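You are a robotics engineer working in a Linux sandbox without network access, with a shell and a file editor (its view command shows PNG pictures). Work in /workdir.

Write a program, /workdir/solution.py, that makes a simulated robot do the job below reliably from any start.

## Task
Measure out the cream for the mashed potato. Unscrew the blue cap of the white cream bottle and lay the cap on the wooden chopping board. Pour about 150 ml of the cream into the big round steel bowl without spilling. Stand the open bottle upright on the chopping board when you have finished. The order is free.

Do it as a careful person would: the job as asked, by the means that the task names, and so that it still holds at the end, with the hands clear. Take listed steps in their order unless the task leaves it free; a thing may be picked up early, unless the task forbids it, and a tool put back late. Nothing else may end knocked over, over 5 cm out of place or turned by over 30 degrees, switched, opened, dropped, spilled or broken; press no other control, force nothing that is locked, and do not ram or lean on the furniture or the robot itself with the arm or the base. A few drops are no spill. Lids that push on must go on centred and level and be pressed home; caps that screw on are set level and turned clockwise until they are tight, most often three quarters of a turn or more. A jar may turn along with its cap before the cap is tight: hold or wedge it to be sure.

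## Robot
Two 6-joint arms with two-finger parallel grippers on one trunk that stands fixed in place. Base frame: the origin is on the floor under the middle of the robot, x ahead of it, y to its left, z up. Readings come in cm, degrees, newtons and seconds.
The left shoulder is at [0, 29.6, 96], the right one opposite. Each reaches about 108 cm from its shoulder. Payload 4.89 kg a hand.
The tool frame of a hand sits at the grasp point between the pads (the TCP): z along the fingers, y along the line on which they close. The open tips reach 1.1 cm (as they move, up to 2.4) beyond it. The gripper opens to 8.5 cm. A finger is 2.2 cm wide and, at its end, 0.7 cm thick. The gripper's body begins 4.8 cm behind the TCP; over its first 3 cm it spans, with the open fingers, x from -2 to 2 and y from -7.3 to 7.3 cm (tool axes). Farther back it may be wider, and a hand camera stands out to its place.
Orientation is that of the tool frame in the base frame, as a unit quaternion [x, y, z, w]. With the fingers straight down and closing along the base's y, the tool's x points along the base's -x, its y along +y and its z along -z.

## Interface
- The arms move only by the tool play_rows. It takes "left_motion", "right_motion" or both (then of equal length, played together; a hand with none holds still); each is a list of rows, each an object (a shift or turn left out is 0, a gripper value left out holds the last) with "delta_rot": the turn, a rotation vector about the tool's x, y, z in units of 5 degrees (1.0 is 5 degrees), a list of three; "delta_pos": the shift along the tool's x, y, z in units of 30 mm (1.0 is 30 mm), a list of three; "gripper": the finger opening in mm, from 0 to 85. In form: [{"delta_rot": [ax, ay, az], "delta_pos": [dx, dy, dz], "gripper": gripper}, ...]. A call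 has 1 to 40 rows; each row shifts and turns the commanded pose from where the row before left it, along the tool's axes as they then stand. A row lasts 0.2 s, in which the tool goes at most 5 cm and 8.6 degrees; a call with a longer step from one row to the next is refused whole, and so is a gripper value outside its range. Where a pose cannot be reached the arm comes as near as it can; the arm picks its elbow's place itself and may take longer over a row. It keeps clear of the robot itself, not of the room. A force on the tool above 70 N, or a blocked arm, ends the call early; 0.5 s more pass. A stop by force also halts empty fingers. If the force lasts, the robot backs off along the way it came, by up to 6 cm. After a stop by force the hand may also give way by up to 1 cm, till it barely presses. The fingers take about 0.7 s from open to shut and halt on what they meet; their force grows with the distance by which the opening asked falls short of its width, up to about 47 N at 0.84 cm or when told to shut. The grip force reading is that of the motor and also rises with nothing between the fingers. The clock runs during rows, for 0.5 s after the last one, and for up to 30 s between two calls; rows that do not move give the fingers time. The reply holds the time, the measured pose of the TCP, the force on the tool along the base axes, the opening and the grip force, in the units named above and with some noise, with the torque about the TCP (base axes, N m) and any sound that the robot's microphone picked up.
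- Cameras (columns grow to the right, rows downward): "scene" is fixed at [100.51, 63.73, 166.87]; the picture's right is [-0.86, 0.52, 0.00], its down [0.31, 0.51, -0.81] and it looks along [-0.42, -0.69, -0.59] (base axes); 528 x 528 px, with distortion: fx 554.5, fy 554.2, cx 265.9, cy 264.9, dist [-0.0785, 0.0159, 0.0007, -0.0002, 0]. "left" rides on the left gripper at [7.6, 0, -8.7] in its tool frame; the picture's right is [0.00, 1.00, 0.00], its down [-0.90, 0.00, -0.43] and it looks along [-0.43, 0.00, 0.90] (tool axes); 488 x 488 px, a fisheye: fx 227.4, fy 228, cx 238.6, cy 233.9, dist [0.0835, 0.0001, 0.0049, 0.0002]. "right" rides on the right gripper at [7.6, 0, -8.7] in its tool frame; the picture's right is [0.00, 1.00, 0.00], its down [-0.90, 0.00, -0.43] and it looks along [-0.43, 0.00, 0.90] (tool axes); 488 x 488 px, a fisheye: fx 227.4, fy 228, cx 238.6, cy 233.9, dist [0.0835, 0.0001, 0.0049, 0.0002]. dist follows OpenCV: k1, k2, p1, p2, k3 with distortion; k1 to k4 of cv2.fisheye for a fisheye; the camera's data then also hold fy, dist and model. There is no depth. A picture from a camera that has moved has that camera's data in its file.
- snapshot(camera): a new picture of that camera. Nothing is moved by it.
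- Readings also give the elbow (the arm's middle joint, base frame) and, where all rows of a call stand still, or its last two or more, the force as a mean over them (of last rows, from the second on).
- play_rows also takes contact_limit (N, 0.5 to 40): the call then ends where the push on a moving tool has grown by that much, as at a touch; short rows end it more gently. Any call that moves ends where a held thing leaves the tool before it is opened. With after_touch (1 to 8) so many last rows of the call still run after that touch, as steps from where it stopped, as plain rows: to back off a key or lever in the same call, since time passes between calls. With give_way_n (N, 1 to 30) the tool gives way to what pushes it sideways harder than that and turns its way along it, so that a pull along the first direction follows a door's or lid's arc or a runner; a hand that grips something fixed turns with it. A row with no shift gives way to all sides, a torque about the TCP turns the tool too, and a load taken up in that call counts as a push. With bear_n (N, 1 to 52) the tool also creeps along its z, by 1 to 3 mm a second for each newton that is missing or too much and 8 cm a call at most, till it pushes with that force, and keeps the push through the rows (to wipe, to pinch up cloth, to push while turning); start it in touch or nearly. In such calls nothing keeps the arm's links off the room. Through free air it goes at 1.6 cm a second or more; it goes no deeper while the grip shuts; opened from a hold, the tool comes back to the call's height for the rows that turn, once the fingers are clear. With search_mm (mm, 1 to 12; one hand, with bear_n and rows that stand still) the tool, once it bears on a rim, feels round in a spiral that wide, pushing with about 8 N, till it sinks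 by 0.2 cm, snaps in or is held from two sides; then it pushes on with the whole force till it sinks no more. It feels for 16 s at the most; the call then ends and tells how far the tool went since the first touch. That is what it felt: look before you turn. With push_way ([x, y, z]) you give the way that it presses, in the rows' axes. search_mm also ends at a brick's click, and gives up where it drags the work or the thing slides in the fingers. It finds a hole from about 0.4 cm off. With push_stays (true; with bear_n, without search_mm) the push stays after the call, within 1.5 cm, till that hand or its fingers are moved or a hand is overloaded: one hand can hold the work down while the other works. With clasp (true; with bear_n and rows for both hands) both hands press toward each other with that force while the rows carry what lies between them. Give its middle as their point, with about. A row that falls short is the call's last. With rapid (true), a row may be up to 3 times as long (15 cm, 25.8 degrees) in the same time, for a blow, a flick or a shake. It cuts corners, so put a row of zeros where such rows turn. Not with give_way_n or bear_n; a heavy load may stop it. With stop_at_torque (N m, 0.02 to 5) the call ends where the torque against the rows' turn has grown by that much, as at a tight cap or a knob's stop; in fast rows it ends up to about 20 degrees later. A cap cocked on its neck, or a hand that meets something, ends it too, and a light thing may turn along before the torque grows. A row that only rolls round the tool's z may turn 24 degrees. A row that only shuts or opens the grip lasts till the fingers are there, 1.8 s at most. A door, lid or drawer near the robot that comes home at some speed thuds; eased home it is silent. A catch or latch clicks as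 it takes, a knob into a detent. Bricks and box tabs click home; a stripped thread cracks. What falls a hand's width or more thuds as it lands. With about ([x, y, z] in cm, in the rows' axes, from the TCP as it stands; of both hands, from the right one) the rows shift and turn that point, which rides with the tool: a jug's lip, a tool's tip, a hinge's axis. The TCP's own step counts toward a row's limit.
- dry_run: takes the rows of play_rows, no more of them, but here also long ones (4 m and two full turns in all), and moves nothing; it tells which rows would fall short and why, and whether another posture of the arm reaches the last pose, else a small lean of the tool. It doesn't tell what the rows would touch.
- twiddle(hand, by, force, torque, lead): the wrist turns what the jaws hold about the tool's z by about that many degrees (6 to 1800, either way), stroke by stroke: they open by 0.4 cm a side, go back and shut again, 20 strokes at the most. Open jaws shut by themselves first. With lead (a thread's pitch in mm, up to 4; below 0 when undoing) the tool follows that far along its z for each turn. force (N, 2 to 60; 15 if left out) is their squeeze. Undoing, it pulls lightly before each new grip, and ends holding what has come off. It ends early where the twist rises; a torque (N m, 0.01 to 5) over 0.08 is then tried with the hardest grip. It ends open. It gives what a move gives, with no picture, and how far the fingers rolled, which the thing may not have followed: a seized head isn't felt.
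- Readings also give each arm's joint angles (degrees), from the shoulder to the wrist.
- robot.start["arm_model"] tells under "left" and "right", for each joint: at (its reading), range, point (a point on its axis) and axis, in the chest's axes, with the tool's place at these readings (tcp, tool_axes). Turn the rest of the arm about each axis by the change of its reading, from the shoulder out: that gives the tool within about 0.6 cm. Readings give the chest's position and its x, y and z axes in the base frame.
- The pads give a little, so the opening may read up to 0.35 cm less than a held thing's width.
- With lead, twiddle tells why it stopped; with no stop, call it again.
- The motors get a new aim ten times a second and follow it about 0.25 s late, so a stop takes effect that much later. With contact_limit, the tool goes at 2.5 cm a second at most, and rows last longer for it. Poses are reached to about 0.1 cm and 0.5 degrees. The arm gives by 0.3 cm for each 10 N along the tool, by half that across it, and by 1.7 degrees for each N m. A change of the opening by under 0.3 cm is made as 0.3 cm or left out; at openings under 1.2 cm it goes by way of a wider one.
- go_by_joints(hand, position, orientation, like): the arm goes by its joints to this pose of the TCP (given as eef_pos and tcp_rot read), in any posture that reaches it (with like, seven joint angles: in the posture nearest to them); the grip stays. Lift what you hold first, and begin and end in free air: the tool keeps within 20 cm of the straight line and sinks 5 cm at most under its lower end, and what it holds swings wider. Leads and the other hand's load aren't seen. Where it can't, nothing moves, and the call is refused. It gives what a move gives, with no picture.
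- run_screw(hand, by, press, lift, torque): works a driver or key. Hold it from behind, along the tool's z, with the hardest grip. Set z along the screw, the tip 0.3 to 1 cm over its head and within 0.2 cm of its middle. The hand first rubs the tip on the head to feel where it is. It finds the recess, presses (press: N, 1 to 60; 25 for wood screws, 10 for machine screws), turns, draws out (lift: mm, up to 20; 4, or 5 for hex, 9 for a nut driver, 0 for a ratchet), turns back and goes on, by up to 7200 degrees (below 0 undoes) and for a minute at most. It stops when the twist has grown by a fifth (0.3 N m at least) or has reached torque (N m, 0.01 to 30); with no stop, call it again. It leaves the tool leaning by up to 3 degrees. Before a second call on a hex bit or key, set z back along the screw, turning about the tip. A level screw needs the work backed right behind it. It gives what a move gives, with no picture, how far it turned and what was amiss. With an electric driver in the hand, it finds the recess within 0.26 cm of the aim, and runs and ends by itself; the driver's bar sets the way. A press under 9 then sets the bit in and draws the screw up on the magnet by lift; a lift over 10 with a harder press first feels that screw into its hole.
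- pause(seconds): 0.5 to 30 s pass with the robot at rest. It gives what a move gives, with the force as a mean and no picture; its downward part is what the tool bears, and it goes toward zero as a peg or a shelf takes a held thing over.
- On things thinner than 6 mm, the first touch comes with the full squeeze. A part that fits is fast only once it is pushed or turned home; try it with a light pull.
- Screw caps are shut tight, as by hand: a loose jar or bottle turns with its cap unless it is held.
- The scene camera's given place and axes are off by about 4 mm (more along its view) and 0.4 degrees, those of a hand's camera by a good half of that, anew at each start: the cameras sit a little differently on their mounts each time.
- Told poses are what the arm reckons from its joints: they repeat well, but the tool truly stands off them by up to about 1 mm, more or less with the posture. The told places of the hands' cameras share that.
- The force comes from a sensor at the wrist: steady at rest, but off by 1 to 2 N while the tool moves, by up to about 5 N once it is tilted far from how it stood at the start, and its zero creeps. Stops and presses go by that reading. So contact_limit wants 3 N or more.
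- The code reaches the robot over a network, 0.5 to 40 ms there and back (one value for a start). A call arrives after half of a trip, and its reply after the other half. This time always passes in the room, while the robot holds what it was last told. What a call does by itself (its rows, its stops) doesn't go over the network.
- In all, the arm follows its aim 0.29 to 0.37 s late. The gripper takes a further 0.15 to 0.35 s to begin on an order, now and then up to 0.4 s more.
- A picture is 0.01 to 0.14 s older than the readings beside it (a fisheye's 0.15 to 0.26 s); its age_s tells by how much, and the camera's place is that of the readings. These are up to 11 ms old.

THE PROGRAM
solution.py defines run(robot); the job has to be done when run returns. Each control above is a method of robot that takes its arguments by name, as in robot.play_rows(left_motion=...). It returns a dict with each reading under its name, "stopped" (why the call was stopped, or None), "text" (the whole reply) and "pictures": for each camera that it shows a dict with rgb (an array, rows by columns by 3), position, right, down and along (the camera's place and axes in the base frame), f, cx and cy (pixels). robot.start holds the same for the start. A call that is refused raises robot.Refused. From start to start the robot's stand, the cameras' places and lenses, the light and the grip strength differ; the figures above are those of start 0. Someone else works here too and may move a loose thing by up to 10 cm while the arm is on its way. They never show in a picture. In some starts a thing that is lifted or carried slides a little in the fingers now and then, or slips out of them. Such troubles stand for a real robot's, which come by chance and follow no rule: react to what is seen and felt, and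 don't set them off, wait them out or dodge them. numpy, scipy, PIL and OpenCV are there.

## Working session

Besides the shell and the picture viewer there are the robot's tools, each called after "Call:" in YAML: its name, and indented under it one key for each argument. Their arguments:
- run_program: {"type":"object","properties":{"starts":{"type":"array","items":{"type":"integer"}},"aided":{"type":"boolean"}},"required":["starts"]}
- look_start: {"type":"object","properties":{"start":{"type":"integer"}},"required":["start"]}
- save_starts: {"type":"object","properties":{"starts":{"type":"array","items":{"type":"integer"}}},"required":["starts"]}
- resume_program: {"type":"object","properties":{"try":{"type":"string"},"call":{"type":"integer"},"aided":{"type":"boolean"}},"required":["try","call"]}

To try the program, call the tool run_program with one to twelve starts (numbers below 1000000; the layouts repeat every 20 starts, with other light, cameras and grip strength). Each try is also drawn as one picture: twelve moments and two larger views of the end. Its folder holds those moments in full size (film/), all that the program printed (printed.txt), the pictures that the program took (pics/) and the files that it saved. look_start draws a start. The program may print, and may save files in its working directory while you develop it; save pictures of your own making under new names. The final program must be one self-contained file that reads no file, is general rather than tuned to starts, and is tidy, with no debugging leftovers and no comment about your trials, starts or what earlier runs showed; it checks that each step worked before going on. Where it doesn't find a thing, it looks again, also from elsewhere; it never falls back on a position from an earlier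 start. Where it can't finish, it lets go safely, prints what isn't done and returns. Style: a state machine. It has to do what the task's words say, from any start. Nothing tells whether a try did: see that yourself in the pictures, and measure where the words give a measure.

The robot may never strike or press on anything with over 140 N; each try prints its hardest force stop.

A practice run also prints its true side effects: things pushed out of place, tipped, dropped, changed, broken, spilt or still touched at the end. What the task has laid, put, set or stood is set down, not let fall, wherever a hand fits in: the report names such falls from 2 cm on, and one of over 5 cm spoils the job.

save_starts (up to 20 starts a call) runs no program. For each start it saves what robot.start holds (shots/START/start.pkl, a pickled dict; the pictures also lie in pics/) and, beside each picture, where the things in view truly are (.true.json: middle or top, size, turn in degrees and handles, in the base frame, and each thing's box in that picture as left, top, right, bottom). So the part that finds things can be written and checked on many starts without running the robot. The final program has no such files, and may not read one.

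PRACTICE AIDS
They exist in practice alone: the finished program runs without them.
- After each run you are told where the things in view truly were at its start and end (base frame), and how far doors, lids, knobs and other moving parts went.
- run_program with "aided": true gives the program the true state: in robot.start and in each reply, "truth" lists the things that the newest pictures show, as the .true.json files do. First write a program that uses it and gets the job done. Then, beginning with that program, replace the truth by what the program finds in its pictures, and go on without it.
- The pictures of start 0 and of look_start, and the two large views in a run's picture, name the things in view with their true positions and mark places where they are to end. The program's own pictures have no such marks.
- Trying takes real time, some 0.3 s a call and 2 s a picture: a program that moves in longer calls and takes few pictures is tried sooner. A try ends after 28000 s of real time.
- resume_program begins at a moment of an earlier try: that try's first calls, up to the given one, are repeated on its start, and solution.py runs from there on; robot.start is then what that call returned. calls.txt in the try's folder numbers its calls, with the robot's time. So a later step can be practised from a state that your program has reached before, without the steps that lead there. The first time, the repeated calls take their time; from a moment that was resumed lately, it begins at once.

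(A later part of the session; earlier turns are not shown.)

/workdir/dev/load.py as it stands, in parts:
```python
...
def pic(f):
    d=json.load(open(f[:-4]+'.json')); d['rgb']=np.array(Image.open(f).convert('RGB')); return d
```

```bash
cd /workdir && sed -n 1,380p dev/job.py
```

```text
# ---- moving

OPEN, SHUT = 85, 0
TIP_REACH = 1.8         # of the finger tips beyond the TCP while they hold the cap
# Balls (x, y, z in the tool frame, radius) that cover a hand and its way in, from the side or from above.
SIDE_BALLS = np.array([(0, y, z, 1.2) for y in (-4.5, 4.5) for z in (0.5, -2)]
                      + [(0, y, z, 2.3) for y in (-5, 5) for z in range(-5, -24, -3)]
                      + [(0, 0, -10, 4.2)] + [(0, 0, z, 6) for z in range(-14, -40, -4)], float)
DOWN_BALLS = np.array([(0, y, z, radius) for y in (-5.2, 5.2) for z, radius in ((0, 1.3), (-6, 2.1), (-12, 2.1))]
                      + [(7.6, 0, -9, 2.5), (7.6, 0, -14, 2.5), (0, 0, -10, 3.8), (0, 0, -16, 4.2)], float)


class Trouble(Exception):
    """The job can't be carried on."""


class Slip(Exception):
    """What a hand held has left its fingers, or is no longer where it was in them."""

    def __init__(self, hand):
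        super().__init__(f"The {hand} hand's load has slipped.")
        self.hand = hand


def side_axes(azimuth, pitch=0.0):
    """The tool's axes (columns) when it points along this azimuth, pitched down, with its camera on top."""
    a, p = np.radians([azimuth, pitch])
    along = np.array([np.cos(a) * np.cos(p), np.sin(a) * np.cos(p), -np.sin(p)])
    closing = np.array([np.sin(a), -np.cos(a), 0.0])
    return np.c_[np.cross(closing, along), closing, along]


def down_axes(yaw=0.0, lean=0.0):
    """The tool's axes when it points down, leaning ahead, with its camera toward the robot at yaw 0."""
    return side_axes(180 + yaw, 90 + lean)


def at_height(point, height):
    return np.array([point[0], point[1], height])


def level_distance(a, b):
    return np.linalg.norm((a - b)[..., :2], axis=-1)


def clearance(tcp, axes, balls, obstacles):
    """The least gap between a hand's balls and upright round obstacles (middle of the top, radius)."""
    points = tcp + balls[:, :3] @ axes.T
    return min((np.maximum(level_distance(points, top) - radius, points[:, 2] - top[2]) - balls[:, 3]).min()
               for top, radius in obstacles)


class Arms:
    """The robot's two hands and its cameras. A pose is (TCP, axes); a path is a list of poses."""

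    def __init__(self, robot):
        self.robot = robot
        self.reading = robot.start
        self.carrying = {}          # the hands with a load, and how wide it was when taken
        self.unsettled = set()
        self.mount_errors = {"left": [], "right": []}
        for hand in self.mount_errors:
            self.view(hand, robot.start["pictures"][hand])

    def call(self, name, **arguments):
        self.reading = getattr(self.robot, name)(**arguments)
        return self.reading["stopped"]

    def pose(self, hand):
        return (np.array(self.reading[hand + "_eef_pos"]),
                Rotation.from_quat(self.reading[hand + "_tcp_rot"]).as_matrix())

    def width(self, hand):
        return self.reading[hand + "_width"]

    def yaw(self, hand):
        """The yaw of a hand that points down, counted through the wrist's turns."""
        joints = self.reading[hand + "_joint angles"]
        return joints[0] - joints[-1]

    def holds(self, hand):
        return 4.0 < self.width(hand) < 8.0 and self.reading[hand + "_finger_force"] > 8

    def note_load(self, hand):
        self.carrying.pop(hand, None)
        if self.holds(hand):
            self.carrying[hand] = self.width(hand)

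    def rows(self, hand, path, step, turn):
        """Rows that ease from pose to pose, by at most `step` cm and `turn` degrees each."""
        tcp, axes = self.pose(hand)
        rows = []
        for goal, goal_axes in path:
            shift = goal - tcp
            rotation = Rotation.from_matrix(axes.T @ goal_axes).as_rotvec(degrees=True)
            count = max(1, int(np.ceil(1.5 * max(np.linalg.norm(shift) / step, np.linalg.norm(rotation) / turn))))
            time = np.linspace(0, 1, count + 1)
            for share in np.diff(time ** 2 * (3 - 2 * time)):
                rows.append({"delta_pos": (share * shift @ axes / 3).tolist(),
                             "delta_rot": (share * rotation / 5).tolist()})
                axes = axes @ Rotation.from_rotvec(share * rotation, degrees=True).as_matrix()
            tcp = goal
        return rows

    def move(self, hand, path, step=4.8, turn=8.4, **options):
        """Follow a path; returns why the hand was stopped on it, or None."""
        rows = self.rows(hand, path, step, turn)
        self.unsettled.add(hand)
        stopped = None
        while rows and not stopped:
            stopped = self.call("play_rows", **{hand + "_motion": rows[:40]}, **options)
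            rows = rows[40:]
        if stopped and hand in self.carrying:
            self.pause(0.5)
        if hand in self.carrying and ("left the tool" in (stopped or "") or not self.holds(hand)
                                      or self.width(hand) < self.carrying[hand] - 0.3):
            self.note_load(hand)
            raise Slip(hand)
        return stopped

    def go(self, hand, path, within=1.5, **pace):
        """Follow a path through free air to its end."""
        stopped = self.move(hand, path, **pace)
        if stopped or np.linalg.norm(self.pose(hand)[0] - path[-1][0]) > within:
            raise Trouble(f"the {hand} hand did not arrive: {stopped or 'out of reach'}")

    def reaches(self, hand, path):
        reply = self.robot.dry_run(**{hand + "_motion": self.rows(hand, path, 20, 30)})
        return hand + " hand would fall short" not in reply

    def touch_down(self, hand, expected):
        """Lower the hand gently till it bears on something; `expected` is the TCP's likely height then."""
        for _ in range(3):
            tcp, axes = self.pose(hand)
            if not self.move(hand, [(at_height(tcp, expected - 4.5), axes)], step=0.6, contact_limit=4):
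                raise Trouble(f"the {hand} hand found nothing under it")
            if self.pose(hand)[0][2] < expected + 1.0:
                break

    def grasp(self, hand):
        self.call("play_rows", **{hand + "_motion": [{"gripper": SHUT}]})
        self.note_load(hand)
        return self.holds(hand)

    def release(self, hand):
        self.carrying.pop(hand, None)
        for _ in range(2):
            if self.width(hand) < 8.3:
                self.call("play_rows", **{hand + "_motion": [{"gripper": OPEN}]})

    def put_down(self, hand):
        """Lower what a hand holds till it sinks no further, and open the hand."""
        while hand in self.carrying:
            tcp, axes = self.pose(hand)
            self.move(hand, [(tcp - 15 * UP, axes)], step=0.6, contact_limit=4)
            if self.pose(hand)[0][2] > tcp[2] - 1:
                break
        self.release(hand)

    def pause(self, seconds):
        self.call("pause", seconds=seconds)
        self.unsettled.clear()

    def look(self, *cameras):
        if self.unsettled.intersection(cameras):
            self.pause(0.5)
        return [self.view(name, self.robot.snapshot(camera=name)["pictures"][name]) for name in cameras]

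    def view(self, camera, picture):
        """A picture as a view; a hand camera's place is put right by the sight of its own open fingers."""
        view = View(picture)
        if camera in self.mount_errors:
            tcp, axes = self.pose(camera)
            errors = self.mount_errors[camera]
            if len(errors) < 5 and self.width(camera) > 8.4:
                error, score = mount_error(view, tcp, axes)
                if score > 0.4:
                    errors.append(error)
            if errors:
                view.position += axes @ np.median(errors, axis=0)
        return view


# ---- the job

TARGET = 150.0          # ml
TOLERANCE = 4.0         # ml short of the target that need no topping up
RESERVE = 34.0          # ml short of the target at which the steady pour ends
HEAPING = 0.45          # cm by which a pool that is being poured into is narrower than at rest
ML_PER_DEGREE = 14.0    # that leave the bottle as it is tipped further
POUR_LEAD = 3.5         # degrees by which the steady pour is ahead of the tilt at which the flow stops
DIP = 0.9               # a dash of n ml takes a dip of DIP * sqrt(n) degrees past that tilt
FIRST_TILT, LAST_TILT = 50.0, 100.0
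GRIP_HEIGHT = 7.5       # of the left fingers over the bottle's foot
SLIDE_LIMIT = 1.5       # cm that the bottle may slide before it is taken anew
POUR_AZIMUTH, WATCH_AZIMUTH = -10.0, 75.0
LEFT_SHOULDER = np.array([0.0, 29.6, 96.0])
LEFT_LOOKOUT = (np.array([40.0, 14.0, 128.0]), down_axes())
# The left hand level, its wrist turned over so that the camera rides on top.
LEFT_READY = (np.array([48.0, 8.0, 122.0]), side_axes(-15))
LEFT_READY_JOINTS = [27, 10, 0, 90, 80, -90, 0]
RIGHT_LOOKOUTS = [(np.array(place, float), down_axes(0, lean))
                  for place, lean in (((58, -34, 130), 0), ((66, -20, 132), 10), ((50, -50, 126), 15))]
MOST_VISITS = 8         # to any one state


class Job:
    """A state machine: each state is a method that returns the next one."""

    def __init__(self, robot):
        self.robot = robot
        self.arms = Arms(robot)
        self.counter = None         # the height of the work top
        self.rim = None             # the middle of the bowl's rim
        self.board = None           # the middle of the board's top and the way of its length
        self.mills = []
        self.foot = None            # where the bottle last stood
        self.hold = None            # the bottle's foot in the left tool's frame
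        self.lifted = False
        self.tilt = 0.0
        self.brim = FIRST_TILT      # the tilt at which the cream stands at the lip
        self.dip = None             # the tilt of a dash that is yet to be gauged
        self.millilitres = 0.0
        self.capped = True
        self.poured = False
        self.cap_laid = False
        self.bottle_stood = False

    def run(self):
        visits = Counter()
        state = self.survey
        try:
            while state is not None:
                visits[state.__name__] += state != self.plan
                if visits[state.__name__] > MOST_VISITS:
                    raise Trouble(f"the step '{state.__name__}' keeps failing")
                try:
                    state = state()
                except Slip as slip:
                    print(slip)
                    state = self.recover_bottle if slip.hand == "left" else self.plan
        except (Trouble, ValueError, self.robot.Refused) as trouble:
            print("Giving up:", trouble)
            self.let_go()
        self.report()

    def report(self):
        steps = {"unscrew the cap": not self.capped, "lay the cap on the board": self.cap_laid,
                 "pour about 150 ml": abs(self.millilitres - TARGET) < 0.2 * TARGET,
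                 "stand the open bottle on the board": self.bottle_stood and not self.capped}
        missing = [step for step, done in steps.items() if not done]
        print("Not done: " + "; ".join(missing) + "." if missing else "All done.",
              f"The bowl holds about {self.millilitres:.0f} ml.")

    # -- finding things

    def search(self, name, spot, views=None):
        """What `spot` finds in the pictures; while it finds nothing, the right hand looks from elsewhere."""
        found = spot(views or self.arms.look("right", "scene"))
        for lookout in RIGHT_LOOKOUTS:
            if found is None:
                self.withdraw_right(lookout)
                found = spot(self.arms.look("right", "left", "scene"))
        if found is None:
            raise Trouble(f"{name} is not to be seen")
        return found

    def spot_cap(self, views):
        low, high = (70, 130) if self.counter is None else (self.counter - 3, self.counter + 40)
        return locate_cap(views, lambda top: 35 < top[0] < 110 and abs(top[1]) < 75 and low < top[2] < high, self.foot)

    def spot_bowl(self, views):
        """The best ring in any view; a fainter one will do where the bowl was last seen."""
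        rings = [find_bowl(view, self.foot, 70, self.counter) for view in views]
        rings = [(score + 0.15 * (self.rim is not None and level_distance(rim, self.rim) < 3), rim)
                 for rim, score in rings]
        score, rim = max(rings, key=lambda ring: ring[0])
        return rim if score > 0.45 else None

    def spot_board(self, views):
        *board, score = max((find_board(view, self.foot, 45, self.counter) for view in views),
                            key=lambda found: found[2])
        return board if score > 0.55 else None

    def spot_mills(self, views):
        return [mill for view in views for mill in find_mills(view, self.foot, self.counter)
                if not self.on_board(mill) and level_distance(mill, self.rim) > BOWL_RADIUS]

    def spot_bottle(self, views):
        """The foot of the standing bottle: by its cap, or by its outline in the left hand's picture."""
        if self.capped:
            top = self.spot_cap(views)
            return None if top is None else top - CAPPED_HEIGHT * UP
        for reach in (2.5, 12.0):
            foot, score = fit_bottle(self.arms.look("left")[0], self.foot, np.eye(3), (reach, reach, 0.5))
            if score > 0.6:
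                return foot
        return None

    def on_board(self, point, margin=0.0):
        middle, along = self.board
        offset = point - middle
        return (abs(offset @ along) < BOARD_LENGTH / 2 - margin
                and abs(offset @ np.cross(along, UP)) < BOARD_WIDTH / 2 - margin)

    def surface_under(self, point):
        return at_height(point, self.counter + BOARD_HEIGHT * self.on_board(point))

    def board_spots(self, *offsets):
        middle, along = self.board
        along = along if along[1] > 0 else -along
        return [middle + left * along + ahead * np.cross(along, UP) for left, ahead in offsets]

    def obstacles(self):
        return [(self.rim, BOWL_RADIUS)] + [(mill, MILL_RADIUS) for mill in self.mills]

    def side_approach(self, foot):
        """The left tool's axes for a bottle at `foot`: about in line with the shoulder, clear of other things."""
        way, tcp = foot - LEFT_SHOULDER, foot + GRIP_HEIGHT * UP
        natural = np.degrees(np.arctan2(way[1], way[0])) + 10
        patches = self.board_spots(*((left * (BOARD_LENGTH / 2 - 2), ahead * (BOARD_WIDTH / 2 - 2))
                                     for left in np.linspace(-1, 1, 11) for ahead in np.linspace(-1, 1, 8)))
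        obstacles = self.obstacles() + [(patch, 2.8) for patch in patches]
        azimuth = max(natural + np.arange(-10, 41, 5), key=lambda angle: -0.02 * abs(angle - natural)
                      + min(1.2, clearance(tcp, side_axes(angle), SIDE_BALLS, obstacles)))
        return side_axes(azimuth)

    # -- small deeds

    def withdraw_right(self, lookout=RIGHT_LOOKOUTS[0]):
        """Draw the right hand back along its fingers, and on to a lookout with its wrist unwound."""
        tcp, axes = self.arms.pose("right")
        if self.counter is not None and tcp[2] < self.counter + 28:
            self.arms.go("right", [(tcp + (self.counter + 28 - tcp[2]) / axes[2, 2] * axes[:, 2], axes)], within=5)
        self.arms.go("right", self.unwinding(lookout), within=5)

    def unwinding(self, pose):
        """A path for the right hand to a pose with the fingers down that undoes the wrist's turns."""
        yaw = self.arms.yaw("right")
        if abs(yaw) < 140:
            return [pose]
        return [((self.arms.pose("right")[0] + pose[0]) / 2, down_axes(yaw / 2)), pose]

    def look_down_on(self, top):
        self.arms.go("right", self.unwinding((top + [-4, -4, 17], down_axes(0, 10))), within=8)

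    def carry_height(self):
        """The left TCP's height at which the bottle passes over the bowl and the mills."""
        return self.counter + MILL_HEIGHT + 2 - self.hold[0]

    def bottle_slid(self):
        """See where the upright bottle now hangs in the fingers; True if it has slid too far."""
        view = self.arms.look("left")[0]
        tcp, axes = self.arms.pose("left")
        if self.capped:
            top = self.spot_cap([view])
            if top is not None:
                self.hold[0] = top[2] - CAPPED_HEIGHT - tcp[2]
        else:
            foot, score = fit_bottle(view, tcp + axes @ self.hold - 2 * UP, axes.T, (4.0, 0.3, 1.0))
            if score > 0.6:
                self.hold = (foot - tcp) @ axes
        return -self.hold[0] > GRIP_HEIGHT + SLIDE_LIMIT

    def set_bottle_down(self, foot, axes):
        """Stand the upright bottle on `foot` by touch, let go and draw the hand back."""
        arms = self.arms
        goal = foot - axes @ self.hold
        height = arms.pose("left")[0][2]
        arms.go("left", [(at_height(goal, height), axes), (at_height(goal, min(height, goal[2] + 3)), axes)],
                step=3, turn=5)
        arms.touch_down("left", goal[2])
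        tcp, axes = arms.pose("left")
        self.foot, self.lifted = at_height(tcp + axes @ self.hold, foot[2]), False
        arms.release("left")
        arms.go("left", [(tcp - 13 * axes[:, 2] + 0.3 * UP, axes)], step=3)

    def set_cap_down(self):
```

```bash
cd /workdir && sed -n 380,740p dev/job.py
```

```text
    def set_cap_down(self):
        """Carry the cap to the board, unwinding the wrist and low once past the bottle; lay it down by touch."""
        arms = self.arms
        spots = self.board_spots((-7, 0), (-11, 0), (7, 0), (11, 0))
        spot = next((spot for spot in spots if level_distance(spot, self.foot) > 14), spots[0])
        tcp, axes = arms.pose("right")
        high, low = max(tcp[2], self.foot[2] + CAPPED_HEIGHT + TIP_REACH + 1), spot[2] + TIP_REACH + 2
        way = at_height(spot - tcp, 0) / max(level_distance(spot, tcp), 16)
        past = tcp + 16 * way
        if (past - self.foot) @ way < 14 or not self.on_board(past, CAP_RADIUS):
            past = spot
        path = [at_height(tcp, high), at_height(past, high), at_height(past, low), at_height(spot, low)]
        turns = Rotation.from_rotvec(np.outer([0, -0.2, -0.4, -0.6], arms.yaw("right") * UP), degrees=True)
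        arms.go("right", list(zip(path, turns.as_matrix() @ axes)), step=3.5, within=3)
        arms.touch_down("right", spot[2] + TIP_REACH)
        arms.release("right")
        self.cap_laid = True

    def pour_pose(self, tilt):
        """The left hand's pose that keeps the bottle's lip near the bowl's middle at this tilt."""
        upright = side_axes(POUR_AZIMUTH)
        axes = upright @ Rotation.from_euler("z", tilt, degrees=True).as_matrix()
        lip = axes @ (self.hold + [BOTTLE_HEIGHT, NECK_RADIUS, 0])
        hang = -(axes @ (self.hold + [0, BOTTLE_RADIUS, 0]))[2]
        return at_height(self.rim - 2.5 * upright[:, 1] - lip, self.counter + BOWL_HEIGHT + max(hang + 3, 9.7)), axes

    def tilt_to(self, tilt, turn=6.0):
        legs = max(1, int(np.ceil(abs(tilt - self.tilt) / 30)))
        path = [self.pour_pose(angle) for angle in np.linspace(self.tilt, tilt, legs + 1)[1:]]
        self.tilt = tilt
        self.arms.go("left", path, step=3, turn=turn)

    def hold_upright(self):
        """Right the bottle and raise it to where it can be carried."""
        if self.tilt:
            self.tilt_to(0)
        tcp, axes = self.arms.pose("left")
        if tcp[2] < self.carry_height() - 0.3:
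            self.arms.go("left", [(at_height(tcp, self.carry_height()), axes)], step=2)

    def stop_flow(self):
        self.tilt_to(self.tilt - 16, turn=8.4)

    def gauge(self, heaping=0.0):
        """The ml in the bowl from the width of the pool in the right hand's picture; None if the bowl has moved."""
        view = self.arms.look("right")[0]
        if locate_rim(view, [self.rim]) is None:
            return None
        radius, score = fit_pool(view, self.rim)
        return float(np.interp(radius + heaping, POOL_RADII, POOL_VOLUMES)) if score > 0.3 else 0.0

    def cap_on_bottle(self):
        return cap_share(self.arms.look("left")[0], self.foot + CAPPED_HEIGHT * UP) > 0.2

    def let_go(self):
        """Set down whatever is held and draw the hands clear, as far as that goes."""
        arms = self.arms

        def attempt(deed, *arguments):
            try:
                deed(*arguments)
            except (Trouble, Slip, self.robot.Refused) as trouble:
                print("While letting go:", trouble)

        if "right" in arms.carrying:
            attempt(self.set_cap_down)
        attempt(arms.put_down, "right")
        attempt(self.withdraw_right)
        if "left" in arms.carrying and self.lifted:
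            attempt(self.hold_upright)
            attempt(self.set_bottle_down, self.foot, self.side_approach(self.foot))
        attempt(arms.put_down, "left")
        if self.hold is not None:
            attempt(self.clear_left)

    def clear_left(self):
        """Back the open left hand away from the bottle and raise it."""
        tcp, axes = self.arms.pose("left")
        back = tcp - max(0.0, 13 - (self.foot - tcp) @ axes[:, 2]) * axes[:, 2]
        self.arms.go("left", [(back, axes), (at_height(back, max(back[2], self.counter + 22)), axes)], within=5)

    # -- states

    def survey(self):
        """Find the bottle, the bowl and the board, and bring the left hand level."""
        arms = self.arms
        for hand, lookout in (("right", RIGHT_LOOKOUTS[0]), ("left", LEFT_LOOKOUT)):
            arms.release(hand)
            arms.go(hand, [lookout], within=5)
        views = arms.look("right", "left", "scene")
        self.look_down_on(self.search("the bottle's blue cap", self.spot_cap, views))
        self.foot = self.search("the bottle", self.spot_bottle)
        self.counter = self.foot[2]
        self.rim = self.search("the steel bowl", self.spot_bowl, views)
        self.board = self.search("the chopping board", self.spot_board, views)
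        arms.call("go_by_joints", hand="left", position=LEFT_READY[0].tolist(), like=LEFT_READY_JOINTS,
                  orientation=Rotation.from_matrix(LEFT_READY[1]).as_quat().tolist())
        if np.linalg.norm(arms.pose("left")[0] - LEFT_READY[0]) > 3:
            raise Trouble("the left hand did not come level")
        return self.plan

    def plan(self):
        """Choose the next state from what is held and what is done."""
        if "right" in self.arms.carrying:
            return self.lay_cap
        if "left" not in self.arms.carrying:
            return self.check_cap if self.poured and self.bottle_stood else self.take_bottle
        if self.capped and not self.lifted:
            return self.unscrew
        if self.arms.width("right") < 8.3:
            self.arms.release("right")
        if not self.lifted:
            return self.lift_bottle
        return self.stand_bottle if self.poured or self.capped else self.aim

    def take_bottle(self):
        """Bring the left hand round the bottle, looking again at each stage of the way in, and grip it."""
        arms = self.arms
        self.bottle_stood = False
        if self.capped:
            self.look_down_on(self.foot + CAPPED_HEIGHT * UP)
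        views = arms.look("right", "scene")
        self.rim = self.search("the steel bowl", self.spot_bowl, views)
        if self.capped:         # an open bottle's mouth looks like a mill's top
            self.mills = self.spot_mills(views)
        axes = self.side_approach(self.foot)
        stages = [(13, 0), (7, 0), (0, 0)]
        if arms.pose("left")[0][2] > self.foot[2] + 15:
            stages.insert(0, (18, 10))
        for back, up in stages:
            goal = self.foot + (GRIP_HEIGHT + up) * UP - back * axes[:, 2]
            if up:
                arms.go("left", [(goal, axes)], step=3.5, within=up)
            elif arms.move("left", [(goal, axes)], contact_limit=12) or level_distance(arms.pose("left")[0], goal) > 1:
                self.clear_left()
                self.board = self.search("the chopping board", self.spot_board)
                return self.take_bottle
            views = arms.look("right", "left", "scene") if self.capped else arms.look("left")
            aimed, self.foot = self.foot, self.search("the bottle", self.spot_bottle, views)
            if level_distance(self.foot, aimed) > 1.5 + back / 7:
                self.clear_left()
                return self.take_bottle
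        if level_distance(self.foot, aimed) > 0.4:
            arms.go("left", [(self.foot + GRIP_HEIGHT * UP, axes)])
        if not self.on_board(self.foot):
            self.counter = self.foot[2]
        tcp, axes = arms.pose("left")
        self.hold = (self.foot - tcp) @ axes * [1, 0, 1]
        if not arms.grasp("left") or arms.width("left") < 2 * BOTTLE_RADIUS - 0.6:
            arms.release("left")
            self.clear_left()
        return self.plan

    def unscrew(self):
        """Turn the cap off with the right hand while the left holds the bottle, and lift it clear."""
        arms = self.arms
        arms.release("right")
        top = self.foot + CAPPED_HEIGHT * UP
        self.look_down_on(top)
        if not self.cap_on_bottle():
            self.capped = False
            return self.plan
        if not arms.reaches("right", [(top + 6 * UP, down_axes())]):
            return self.lift_bottle
        self.board = self.search("the chopping board", self.spot_board)
        arms.go("right", [(top + 6 * UP, down_axes())])
        seen = locate_cap(arms.look("right", "left"), lambda point: np.linalg.norm(point - top) < 3)
        if seen is None:
            return self.unscrew
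        arms.go("right", [(seen + 3 * UP, down_axes())])
        if not arms.move("right", [(seen - 0.2 * UP, down_axes())], step=0.8, contact_limit=6):
            for force in (40, 60):
                if not arms.holds("right"):
                    arms.call("twiddle", hand="right", by=-720, force=force, torque=2.5, lead=-3)
        tcp, axes = arms.pose("right")
        clear = [(at_height(tcp, seen[2] + TIP_REACH + 1.2), axes)]
        if arms.holds("right") and not arms.move("right", clear, step=0.7, contact_limit=10) and arms.holds("right"):
            arms.note_load("right")
            self.capped = False
        else:
            arms.release("right")
            arms.go("right", [(at_height(tcp, seen[2] + 6), axes)])
        return self.plan

    def lay_cap(self):
        """Lay the held cap on the board."""
        self.set_cap_down()
        self.withdraw_right()
        cap = self.spot_cap(self.arms.look("right", "scene"))
        self.cap_laid = cap is not None and self.on_board(cap, CAP_RADIUS / 2)
        return self.plan

    def lift_bottle(self):
        """Raise the bottle in two stages; if it slides in the fingers, stand it back to take it anew."""
        arms = self.arms
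        self.withdraw_right()
        if not self.capped and self.cap_on_bottle():
            self.capped = True
            return self.plan
        tcp, axes = arms.pose("left")
        self.lifted = True
        for goal in (tcp + 2.5 * UP, at_height(tcp - 3 * axes[:, 2], self.carry_height())):
            arms.go("left", [(goal, axes)], step=2)
            if self.bottle_slid():
                self.set_bottle_down(self.foot, axes)
                break
        return self.plan

    def recover_bottle(self):
        """The bottle has slipped: if the fingers still have it, stand it by touch; back off to take it anew."""
        arms = self.arms
        tcp = arms.pose("left")[0]
        if "left" not in arms.carrying:
            if self.tilt or level_distance(tcp, self.rim) < BOWL_RADIUS:
                raise Trouble("the bottle fell over the bowl")
        elif tcp[2] > self.surface_under(tcp)[2] + BOTTLE_HEIGHT + 1:
            self.hold[0] = -BOTTLE_HEIGHT       # the lowest that it can hang
            if level_distance(tcp, self.foot) > 4:
                self.hold_upright()
                self.withdraw_right()
            above = at_height(self.foot, arms.pose("left")[0][2])
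            arms.go("left", [(above, self.side_approach(self.foot))], step=3, turn=5)
        arms.put_down("left")
        self.foot, self.lifted = self.surface_under(arms.pose("left")[0]), False
        self.clear_left()
        return self.take_bottle

    def aim(self):
        """Bring the upright bottle over the bowl, and the right hand's camera to where it sees into it."""
        arms = self.arms
        self.hold_upright()
        self.withdraw_right()
        self.rim = self.search("the steel bowl", self.spot_bowl)
        tcp, axes = self.pour_pose(0)
        arms.go("left", [(at_height(tcp, self.carry_height()), axes)], step=3, turn=5)
        if self.bottle_slid() and -self.hold[0] > GRIP_HEIGHT + 2 * SLIDE_LIMIT:
            self.hold_upright()
            self.set_bottle_down(self.foot, self.side_approach(self.foot))
            return self.plan
        way = side_axes(WATCH_AZIMUTH)[:, 2]
        arms.go("right", [(self.rim - 30 * way + 17 * UP, side_axes(WATCH_AZIMUTH, 60)),
                          (self.rim - 11 * way + 10.5 * UP, side_axes(WATCH_AZIMUTH, 45))], within=10)
        view = arms.look("right")[0]
        ring = find_bowl(view, self.rim, 12, self.counter)[0]
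        rim = locate_rim(view, [ring, *(ring + circle(6))])
        if rim is None or np.linalg.norm(rim - self.rim) > 4:
            return self.aim
        self.rim = rim
        return self.measure if self.millilitres else self.pour

    def pour(self):
        """Tip the bottle in steps that shrink as the pool grows, and tip it back well short of the target."""
        self.tilt_to(self.brim)
        while True:
            self.brim = max(self.brim, self.tilt - POUR_LEAD)
            level = self.gauge(HEAPING)
            self.millilitres = level or self.millilitres
            if level is None or level >= TARGET - RESERVE or self.tilt >= LAST_TILT:
                break
            step = np.clip(0.2 * (TARGET - RESERVE / 2 - self.millilitres) / ML_PER_DEGREE, 0.6, 2.0)
            self.tilt_to(self.tilt + (step if self.millilitres else 2.5))
        self.stop_flow()
        return self.aim if level is None else self.measure

    def top_up(self):
        """Add a dash by a short dip, the deeper the more is missing."""
        self.dip = self.brim + DIP * np.sqrt(TARGET - self.millilitres)
        self.tilt_to(self.dip)
        self.arms.pause(0.6)
        self.stop_flow()
        return self.measure

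    def measure(self):
        """Gauge the pool at rest, learn from what the last dash brought, and pour on if it is short."""
        levels = []
        for seconds in (2.5, 0.5, 0.5):
            self.arms.pause(seconds)
            levels.append(self.gauge())
        if None in levels:
            return self.aim
        level = float(np.median(levels))
        if self.dip is not None:
            dash = max(level - self.millilitres, 0.0)
            implied = self.dip - DIP * np.sqrt(dash)
            self.brim, self.dip = (self.brim + implied) / 2 + dash / ML_PER_DEGREE, None
        self.millilitres = level
        if level < TARGET - TOLERANCE and self.brim < LAST_TILT - POUR_LEAD:
            return self.pour if level < TARGET / 2 else self.top_up
        self.poured = True
        return self.plan

    def stand_bottle(self):
        """Stand the bottle on a free spot of the board."""
        arms = self.arms
        self.hold_upright()
        self.withdraw_right()
        self.bottle_slid()
        self.hold_upright()
        views = arms.look("right", "scene")
        self.board = self.search("the chopping board", self.spot_board, views)
        cap = None if self.capped else self.spot_cap(views)
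        room = 9 if cap is None or self.on_board(cap, CAP_RADIUS / 2) else 15
        arms.go("right", [RIGHT_LOOKOUTS[-1]], within=5)
        for spot in self.board_spots((5, -2), (10, -5), (12, 3), (2, -7), (0, 3), (-5, -4)):
            axes = self.side_approach(spot)
            goal = spot - axes @ self.hold
            path = [(at_height(goal, self.carry_height()), axes), (goal, axes)]
            if (cap is None or level_distance(cap, spot) > room) and arms.reaches("left", path):
                arms.go("left", path[:1], step=3, turn=5)
                self.bottle_slid()
                self.set_bottle_down(spot, axes)
                return self.check_bottle
        raise Trouble("no free spot of the board is in reach")

    def check_bottle(self):
        """See that the bottle stands on the board, and draw the left hand clear."""
        self.foot = self.search("the standing bottle", self.spot_bottle)
        self.clear_left()
        self.arms.go("left", [LEFT_READY], within=5)
        self.withdraw_right()
        self.board = self.search("the chopping board", self.spot_board)
        self.bottle_stood = self.on_board(self.foot, BOTTLE_RADIUS)
        return self.plan

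    def check_cap(self):
        """See that the cap lies on the board; that ends the job."""
        self.withdraw_right()
        self.cap_laid = self.on_board(self.search("the cap", self.spot_cap), CAP_RADIUS / 2)
        return None if self.cap_laid else self.fetch_cap

    def fetch_cap(self):
        """Pick the cap up from where it fell, with the hand turned and leaning clear of what stands near."""
        arms = self.arms
        arms.release("right")
        self.look_down_on(at_height(self.search("the cap", self.spot_cap), self.counter + 12))
        cap = self.search("the cap", self.spot_cap)
        obstacles = self.obstacles() + [(self.foot + BOTTLE_HEIGHT * UP, BOTTLE_RADIUS)]
        for axes in (down_axes(yaw, lean) for lean in (0, 20, -20) for yaw in (0, 30, -30, 60, -60, 90, -90)):
            path = [(cap - back * axes[:, 2], axes) for back in (25, 8)]
            if clearance(cap, axes, DOWN_BALLS, obstacles) > 0.1 and arms.reaches("right", path):
                break
        else:
            raise Trouble("the cap lies where the hand doesn't fit")
        arms.go("right", path)
        cap = self.search("the cap", self.spot_cap, arms.look("right"))
        arms.go("right", [(cap + 2 * UP - axes[:, 2], axes)])
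        arms.touch_down("right", cap[2])
        arms.go("right", [(arms.pose("right")[0] + 0.9 * UP, axes)])
        if not arms.grasp("right"):
            arms.release("right")
            self.withdraw_right()
        return self.plan


def run(robot):
    Job(robot).run()
```

```bash
cd /workdir && cat runs/018_start54/printed.txt; ls runs/018_start54 runs/018_start54/pics; cat dev/load.py; cat runs/018_start54/calls.txt | cut -c1-200 | tail -50
```

```text
Giving up: the steel bowl is not to be seen
Not done: pour about 150 ml; stand the open bottle on the board. The bowl holds about 0 ml.
runs/018_start54:
calls.txt
film
film.png
pics
printed.txt
solution.py

runs/018_start54/pics:
000_left.json
000_left.png
000_right.json
000_right.png
000_scene.json
000_scene.png
004_right.json
004_right.png
005_left.json
005_left.png
007_scene.json
007_scene.png
010_right.json
010_right.png
011_scene.json
011_scene.png
016_right.json
016_right.png
017_scene.json
017_scene.png
020_right.json
020_right.png
021_left.json
021_left.png
022_scene.json
022_scene.png
026_right.json
026_right.png
027_left.json
027_left.png
028_scene.json
028_scene.png
031_right.json
031_right.png
032_left.json
032_left.png
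033_scene.json
033_scene.png
036_right.json
036_right.png
037_left.json
037_left.png
038_scene.json
038_scene.png
041_left.json
041_left.png
044_right.json
044_right.png
045_scene.json
045_scene.png
048_right.json
048_right.png
049_left.json
049_left.png
065_right.json
065_right.png
066_scene.json
066_scene.png
068_left.json
068_left.png
071_left.json
071_left.png
075_left.json
075_left.png
078_right.json
078_right.png
079_scene.json
079_scene.png
082_right.json
082_right.png
083_left.json
083_left.png
084_scene.json
084_scene.png
087_right.json
087_right.png
088_left.json
088_left.png
089_scene.json
089_scene.png
092_right.json
092_right.png
093_left.json
093_left.png
094_scene.json
094_scene.png
import json,glob,sys,os,pickle
import numpy as np
from PIL import Image
def pic(f):
    d=json.load(open(f[:-4]+'.json')); d['rgb']=np.array(Image.open(f).convert('RGB')); return d
44 42.6 s pause
45 42.6 s snapshot
46 42.6 s snapshot
47 43.5 s play_rows
48 45.7 s play_rows
49 70.6 s twiddle
50 72.5 s play_rows
51 77.5 s play_rows
52 79.8 s play_rows
53 80.8 s pause
54 82.1 s play_rows
55 84.3 s play_rows
56 87.6 s play_rows
57 88.6 s pause
58 88.6 s snapshot
59 88.7 s snapshot
60 89.5 s play_rows
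61 89.6 s snapshot
62 90.6 s play_rows
63 91.7 s pause
64 91.7 s snapshot
65 94.6 s play_rows
66 95.6 s pause
67 95.6 s snapshot
68 96.5 s play_rows
69 97.6 s pause
70 97.6 s snapshot
71 97.6 s snapshot
72 98.7 s play_rows
73 99.7 s pause
74 99.7 s snapshot
75 99.7 s snapshot
76 99.8 s snapshot
77 101.9 s play_rows
78 102.9 s pause
79 102.9 s snapshot
80 102.9 s snapshot
81 103.0 s snapshot
82 106.1 s play_rows
83 107.1 s pause
84 107.1 s snapshot
85 107.2 s snapshot
86 107.2 s snapshot
87 109.3 s play_rows
88 112.0 s play_rows
89 114.7 s play_rows
90 115.7 s pause
91 117.0 s play_rows
92 119.0 s play_rows
93 120.8 s play_rows
```

```bash
cd /workdir && P=runs/018_start54/pics && python dev/mont.py view/a.png 4 420 $P/007_scene.png $P/017_scene.png $P/078_right.png $P/079_scene.png $P/082_right.png $P/083_left.png $P/084_scene.png $P/087_right.png $P/088_left.png $P/092_right.png $P/093_left.png $P/094_scene.png; cat dev/mont.py
cat > /tmp/t.py <<'E'
import sys,glob; sys.path.insert(0,'dev')
from load import *
g={}; exec(open('dev/final.py').read(), g)
for f in sorted(glob.glob('runs/018_start54/pics/*.png')):
    v=g['View'](pic(f))
    r,s=g['find_bowl'](v,np.array([65.8,-8.5,90]),70,90)
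    print(f[-14:],r.round(1),round(s,2))
E
python /tmp/t.py
```

```text
import sys
from PIL import Image, ImageDraw
out=sys.argv[1]; cols=int(sys.argv[2]); W=int(sys.argv[3]); fs=sys.argv[4:]
rows=(len(fs)+cols-1)//cols
im=Image.new('RGB',(W*cols,W*rows))
for i,f in enumerate(fs):
    a=Image.open(f).convert('RGB').resize((W,W),Image.LANCZOS)
    p=f.split('/'); ImageDraw.Draw(a).text((3,3),(p[1] if len(p)>2 else '')+' '+p[-1],fill=(255,255,0))
    im.paste(a,((i%cols)*W,(i//cols)*W))
im.save(out)
s/000_left.png [ 71.7  26.8 101.8] 0.72
/000_right.png [ 63.  -23.  101.8] 0.36
/000_scene.png [ 73.2  29.8 101.8] 0.74
/004_right.png [ 72.3  25.6 101.8] 0.48
s/005_left.png [ 71.4  27.1 101.8] 0.66
/007_scene.png [ 73.2  29.8 101.8] 0.63
/010_right.png [ 72.6  25.9 101.8] 0.74
/011_scene.png [ 73.2  29.8 101.8] 0.74
/016_right.png [ 72.6  25.9 101.8] 0.74
/017_scene.png [ 73.2  29.8 101.8] 0.74
/020_right.png [ 72.6  25.9 101.8] 0.74
s/021_left.png [ 71.4  26.5 101.8] 0.39
/022_scene.png [ 73.2  29.8 101.8] 0.74
/026_right.png [ 72.6  25.9 101.8] 0.75
s/027_left.png [ 71.7  25.3 101.8] 0.3
/028_scene.png [ 73.2  29.8 101.8] 0.74
/031_right.png [ 72.6  25.9 101.8] 0.75
s/032_left.png [ 72.   25.3 101.8] 0.2
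/033_scene.png [ 73.2  29.8 101.8] 0.74
/036_right.png [ 72.6  25.9 101.8] 0.72
s/037_left.png [105.3  14.2 101.8] 0.22
/038_scene.png [ 72.9  29.8 101.8] 0.75
s/041_left.png [105.6  14.5 101.8] 0.22
/044_right.png [ 72.6  25.9 101.8] 0.71
/045_scene.png [ 72.9  29.8 101.8] 0.72
/048_right.png [ 72.   26.2 101.8] 0.45
s/049_left.png [105.6  14.5 101.8] 0.22
/065_right.png [ 72.   25.6 101.8] 0.49
/066_scene.png [ 73.2  29.8 101.8] 0.63
s/068_left.png [104.1  13.3 101.8] 0.22
s/071_left.png [ 97.8  10.3 101.8] 0.2
s/075_left.png [ 99.3  15.7 101.8] 0.3
/078_right.png [ 67.2  14.5 101.8] 0.32
/079_scene.png [ 73.2  30.7 101.8] 0.34
/082_right.png [ 67.2  14.5 101.8] 0.3
s/083_left.png [ 99.3  15.7 101.8] 0.3
/084_scene.png [ 73.2  30.7 101.8] 0.33
/087_right.png [ 69.3 -22.1 101.8] 0.29
s/088_left.png [ 99.3  15.7 101.8] 0.3
/089_scene.png [ 72.3  30.4 101.8] 0.32
/092_right.png [ 79.5  -8.  101.8] 0.3
s/093_left.png [ 99.3  15.7 101.8] 0.3
/094_scene.png [ 73.2  30.7 101.8] 0.32
```

View /workdir/view/a.png

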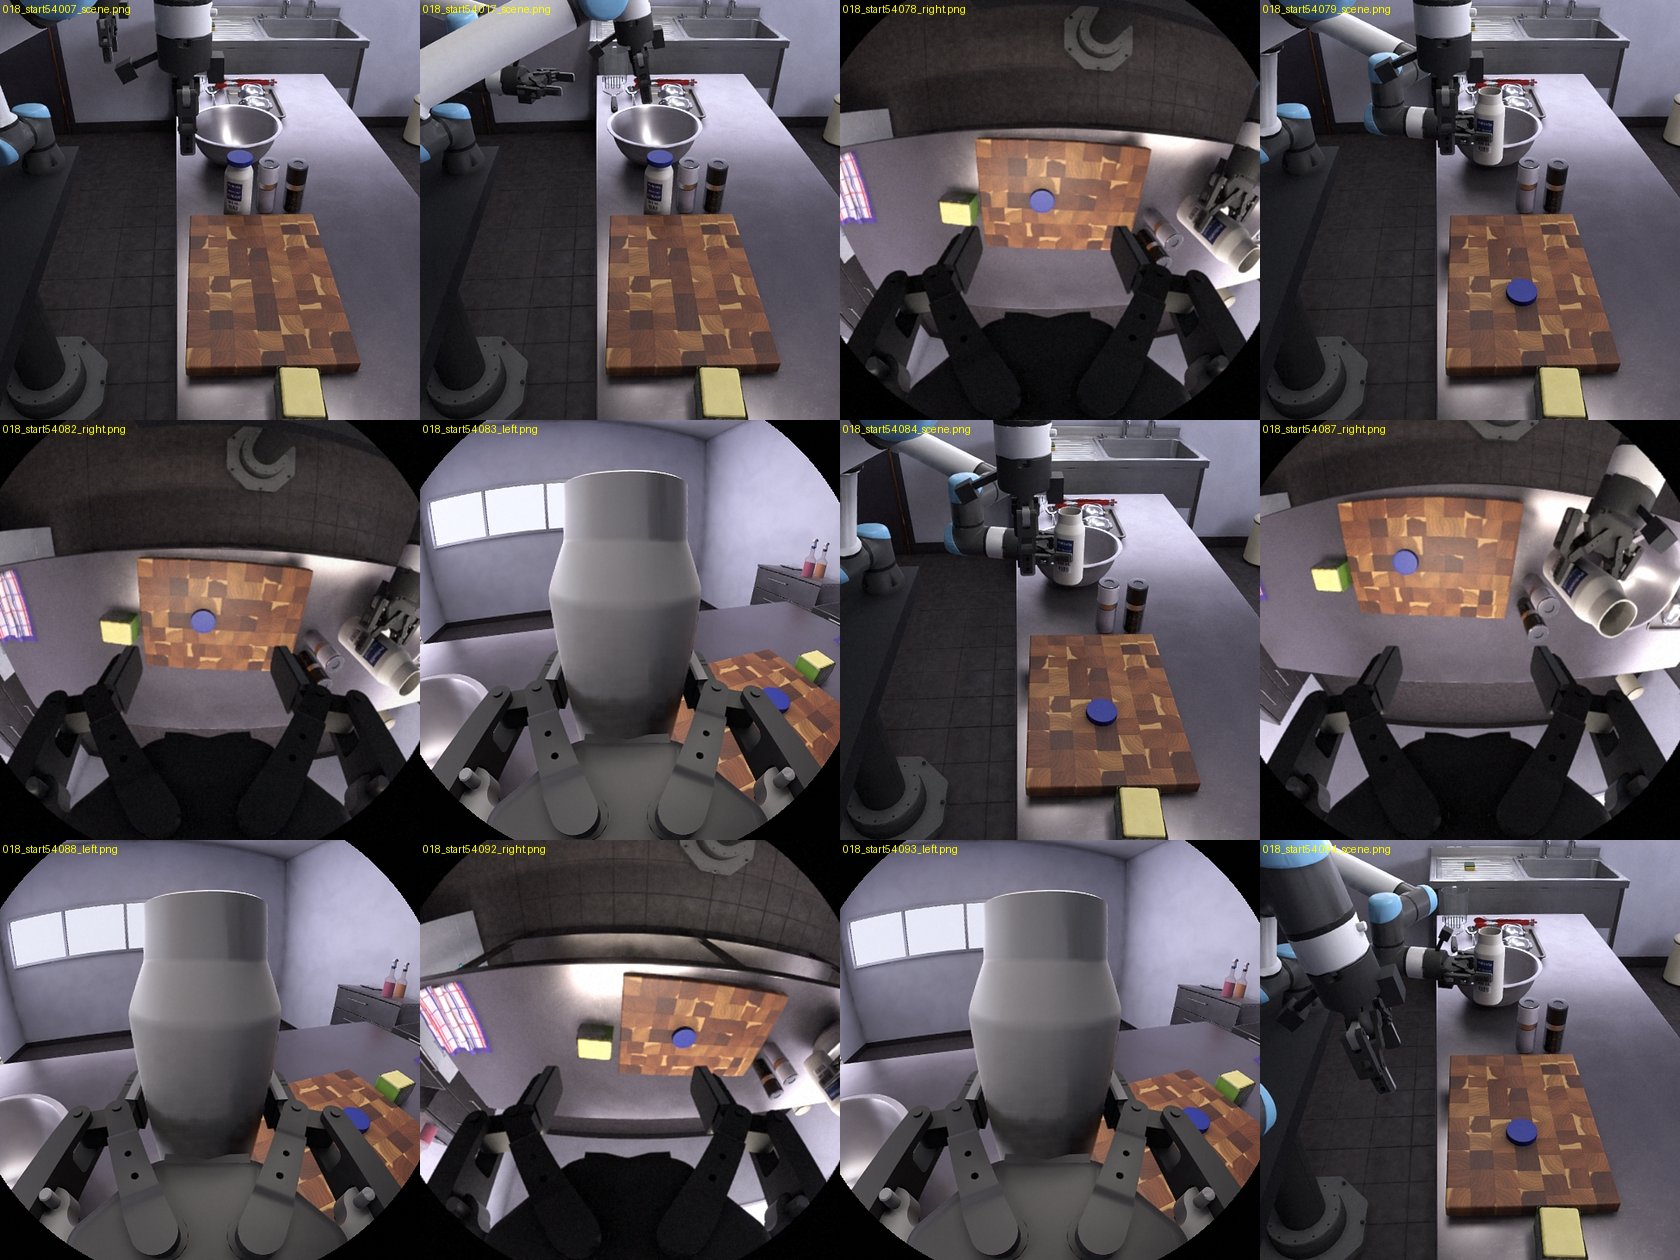

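```bash
cd /workdir && cat runs/018_start56/printed.txt; cat runs/018_start56/calls.txt | cut -c1-200 | sed -n 55,125p | tr '\n' ';'; ls runs/018_start56/pics | grep png | tr '\n' ' '
```

```text
All done. The bowl holds about 146 ml.
55 83.8 s play_rows;56 87.0 s play_rows;57 88.0 s pause;58 88.0 s snapshot;59 88.1 s snapshot;60 88.9 s play_rows;61 88.9 s snapshot;62 90.1 s play_rows;63 91.1 s pause;64 91.1 s snapshot;65 92.2 s play_rows;66 93.3 s play_rows;67 94.3 s pause;68 96.0 s play_rows;69 98.0 s play_rows;70 98.0 s snapshot;71 98.0 s snapshot;72 100.2 s play_rows;73 101.2 s pause;74 101.2 s snapshot;75 101.2 s snapshot;76 105.3 s play_rows;77 106.3 s pause;78 106.3 s snapshot;79 106.3 s snapshot;80 109.5 s play_rows;81 110.5 s pause;82 110.5 s snapshot;83 110.5 s snapshot;84 111.4 s play_rows;85 113.4 s play_rows;86 114.2 s play_rows;87 115.2 s pause;88 115.2 s snapshot;89 116.4 s play_rows;90 117.4 s pause;91 117.4 s snapshot;92 120.2 s play_rows;93 121.2 s pause;94 121.3 s snapshot;95 122.1 s play_rows;96 123.1 s pause;97 123.1 s snapshot;98 123.2 s snapshot;99 127.7 s play_rows;100 128.7 s pause;101 128.7 s snapshot;102 134.8 s play_rows;103 135.8 s pause;104 135.8 s snapshot;105 139.3 s play_rows;106 139.3 s snapshot;107 140.2 s play_rows;108 140.2 s snapshot;109 141.1 s play_rows;110 141.2 s snapshot;111 142.1 s play_rows;112 142.1 s snapshot;113 143.0 s play_rows;114 143.0 s snapshot;115 143.9 s play_rows;116 143.9 s snapshot;117 144.9 s play_rows;118 144.9 s snapshot;119 145.8 s play_rows;120 145.8 s snapshot;121 146.7 s play_rows;122 146.8 s snapshot;123 147.6 s play_rows;124 147.7 s snapshot;125 148.5 s play_rows;000_left.png 000_right.png 000_scene.png 004_right.png 005_left.png 006_scene.png 009_right.png 010_scene.png 015_right.png 016_scene.png 019_right.png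 020_left.png 021_scene.png 025_right.png 026_left.png 027_scene.png 030_right.png 031_left.png 032_scene.png 035_right.png 036_left.png 037_scene.png 040_left.png 043_right.png 044_scene.png 047_right.png 048_left.png 064_right.png 065_scene.png 067_left.png 070_left.png 077_right.png 078_scene.png 081_left.png 082_left.png 086_left.png 087_left.png 090_left.png 091_left.png 097_left.png 101_left.png 104_left.png 107_right.png 108_scene.png 111_left.png 115_right.png 117_right.png 119_right.png 121_right.png 124_right.png 126_right.png 128_right.png 130_right.png 132_right.png 134_right.png 136_right.png 138_right.png 141_right.png 143_right.png 145_right.png 147_right.png 149_right.png 151_right.png 155_right.png 157_right.png 159_right.png 165_right.png 167_right.png 169_right.png 176_left.png 178_right.png 179_scene.png 184_left.png 191_right.png 192_scene.png 194_left.png 199_right.png 200_scene.png 203_right.png 204_scene.png 
```

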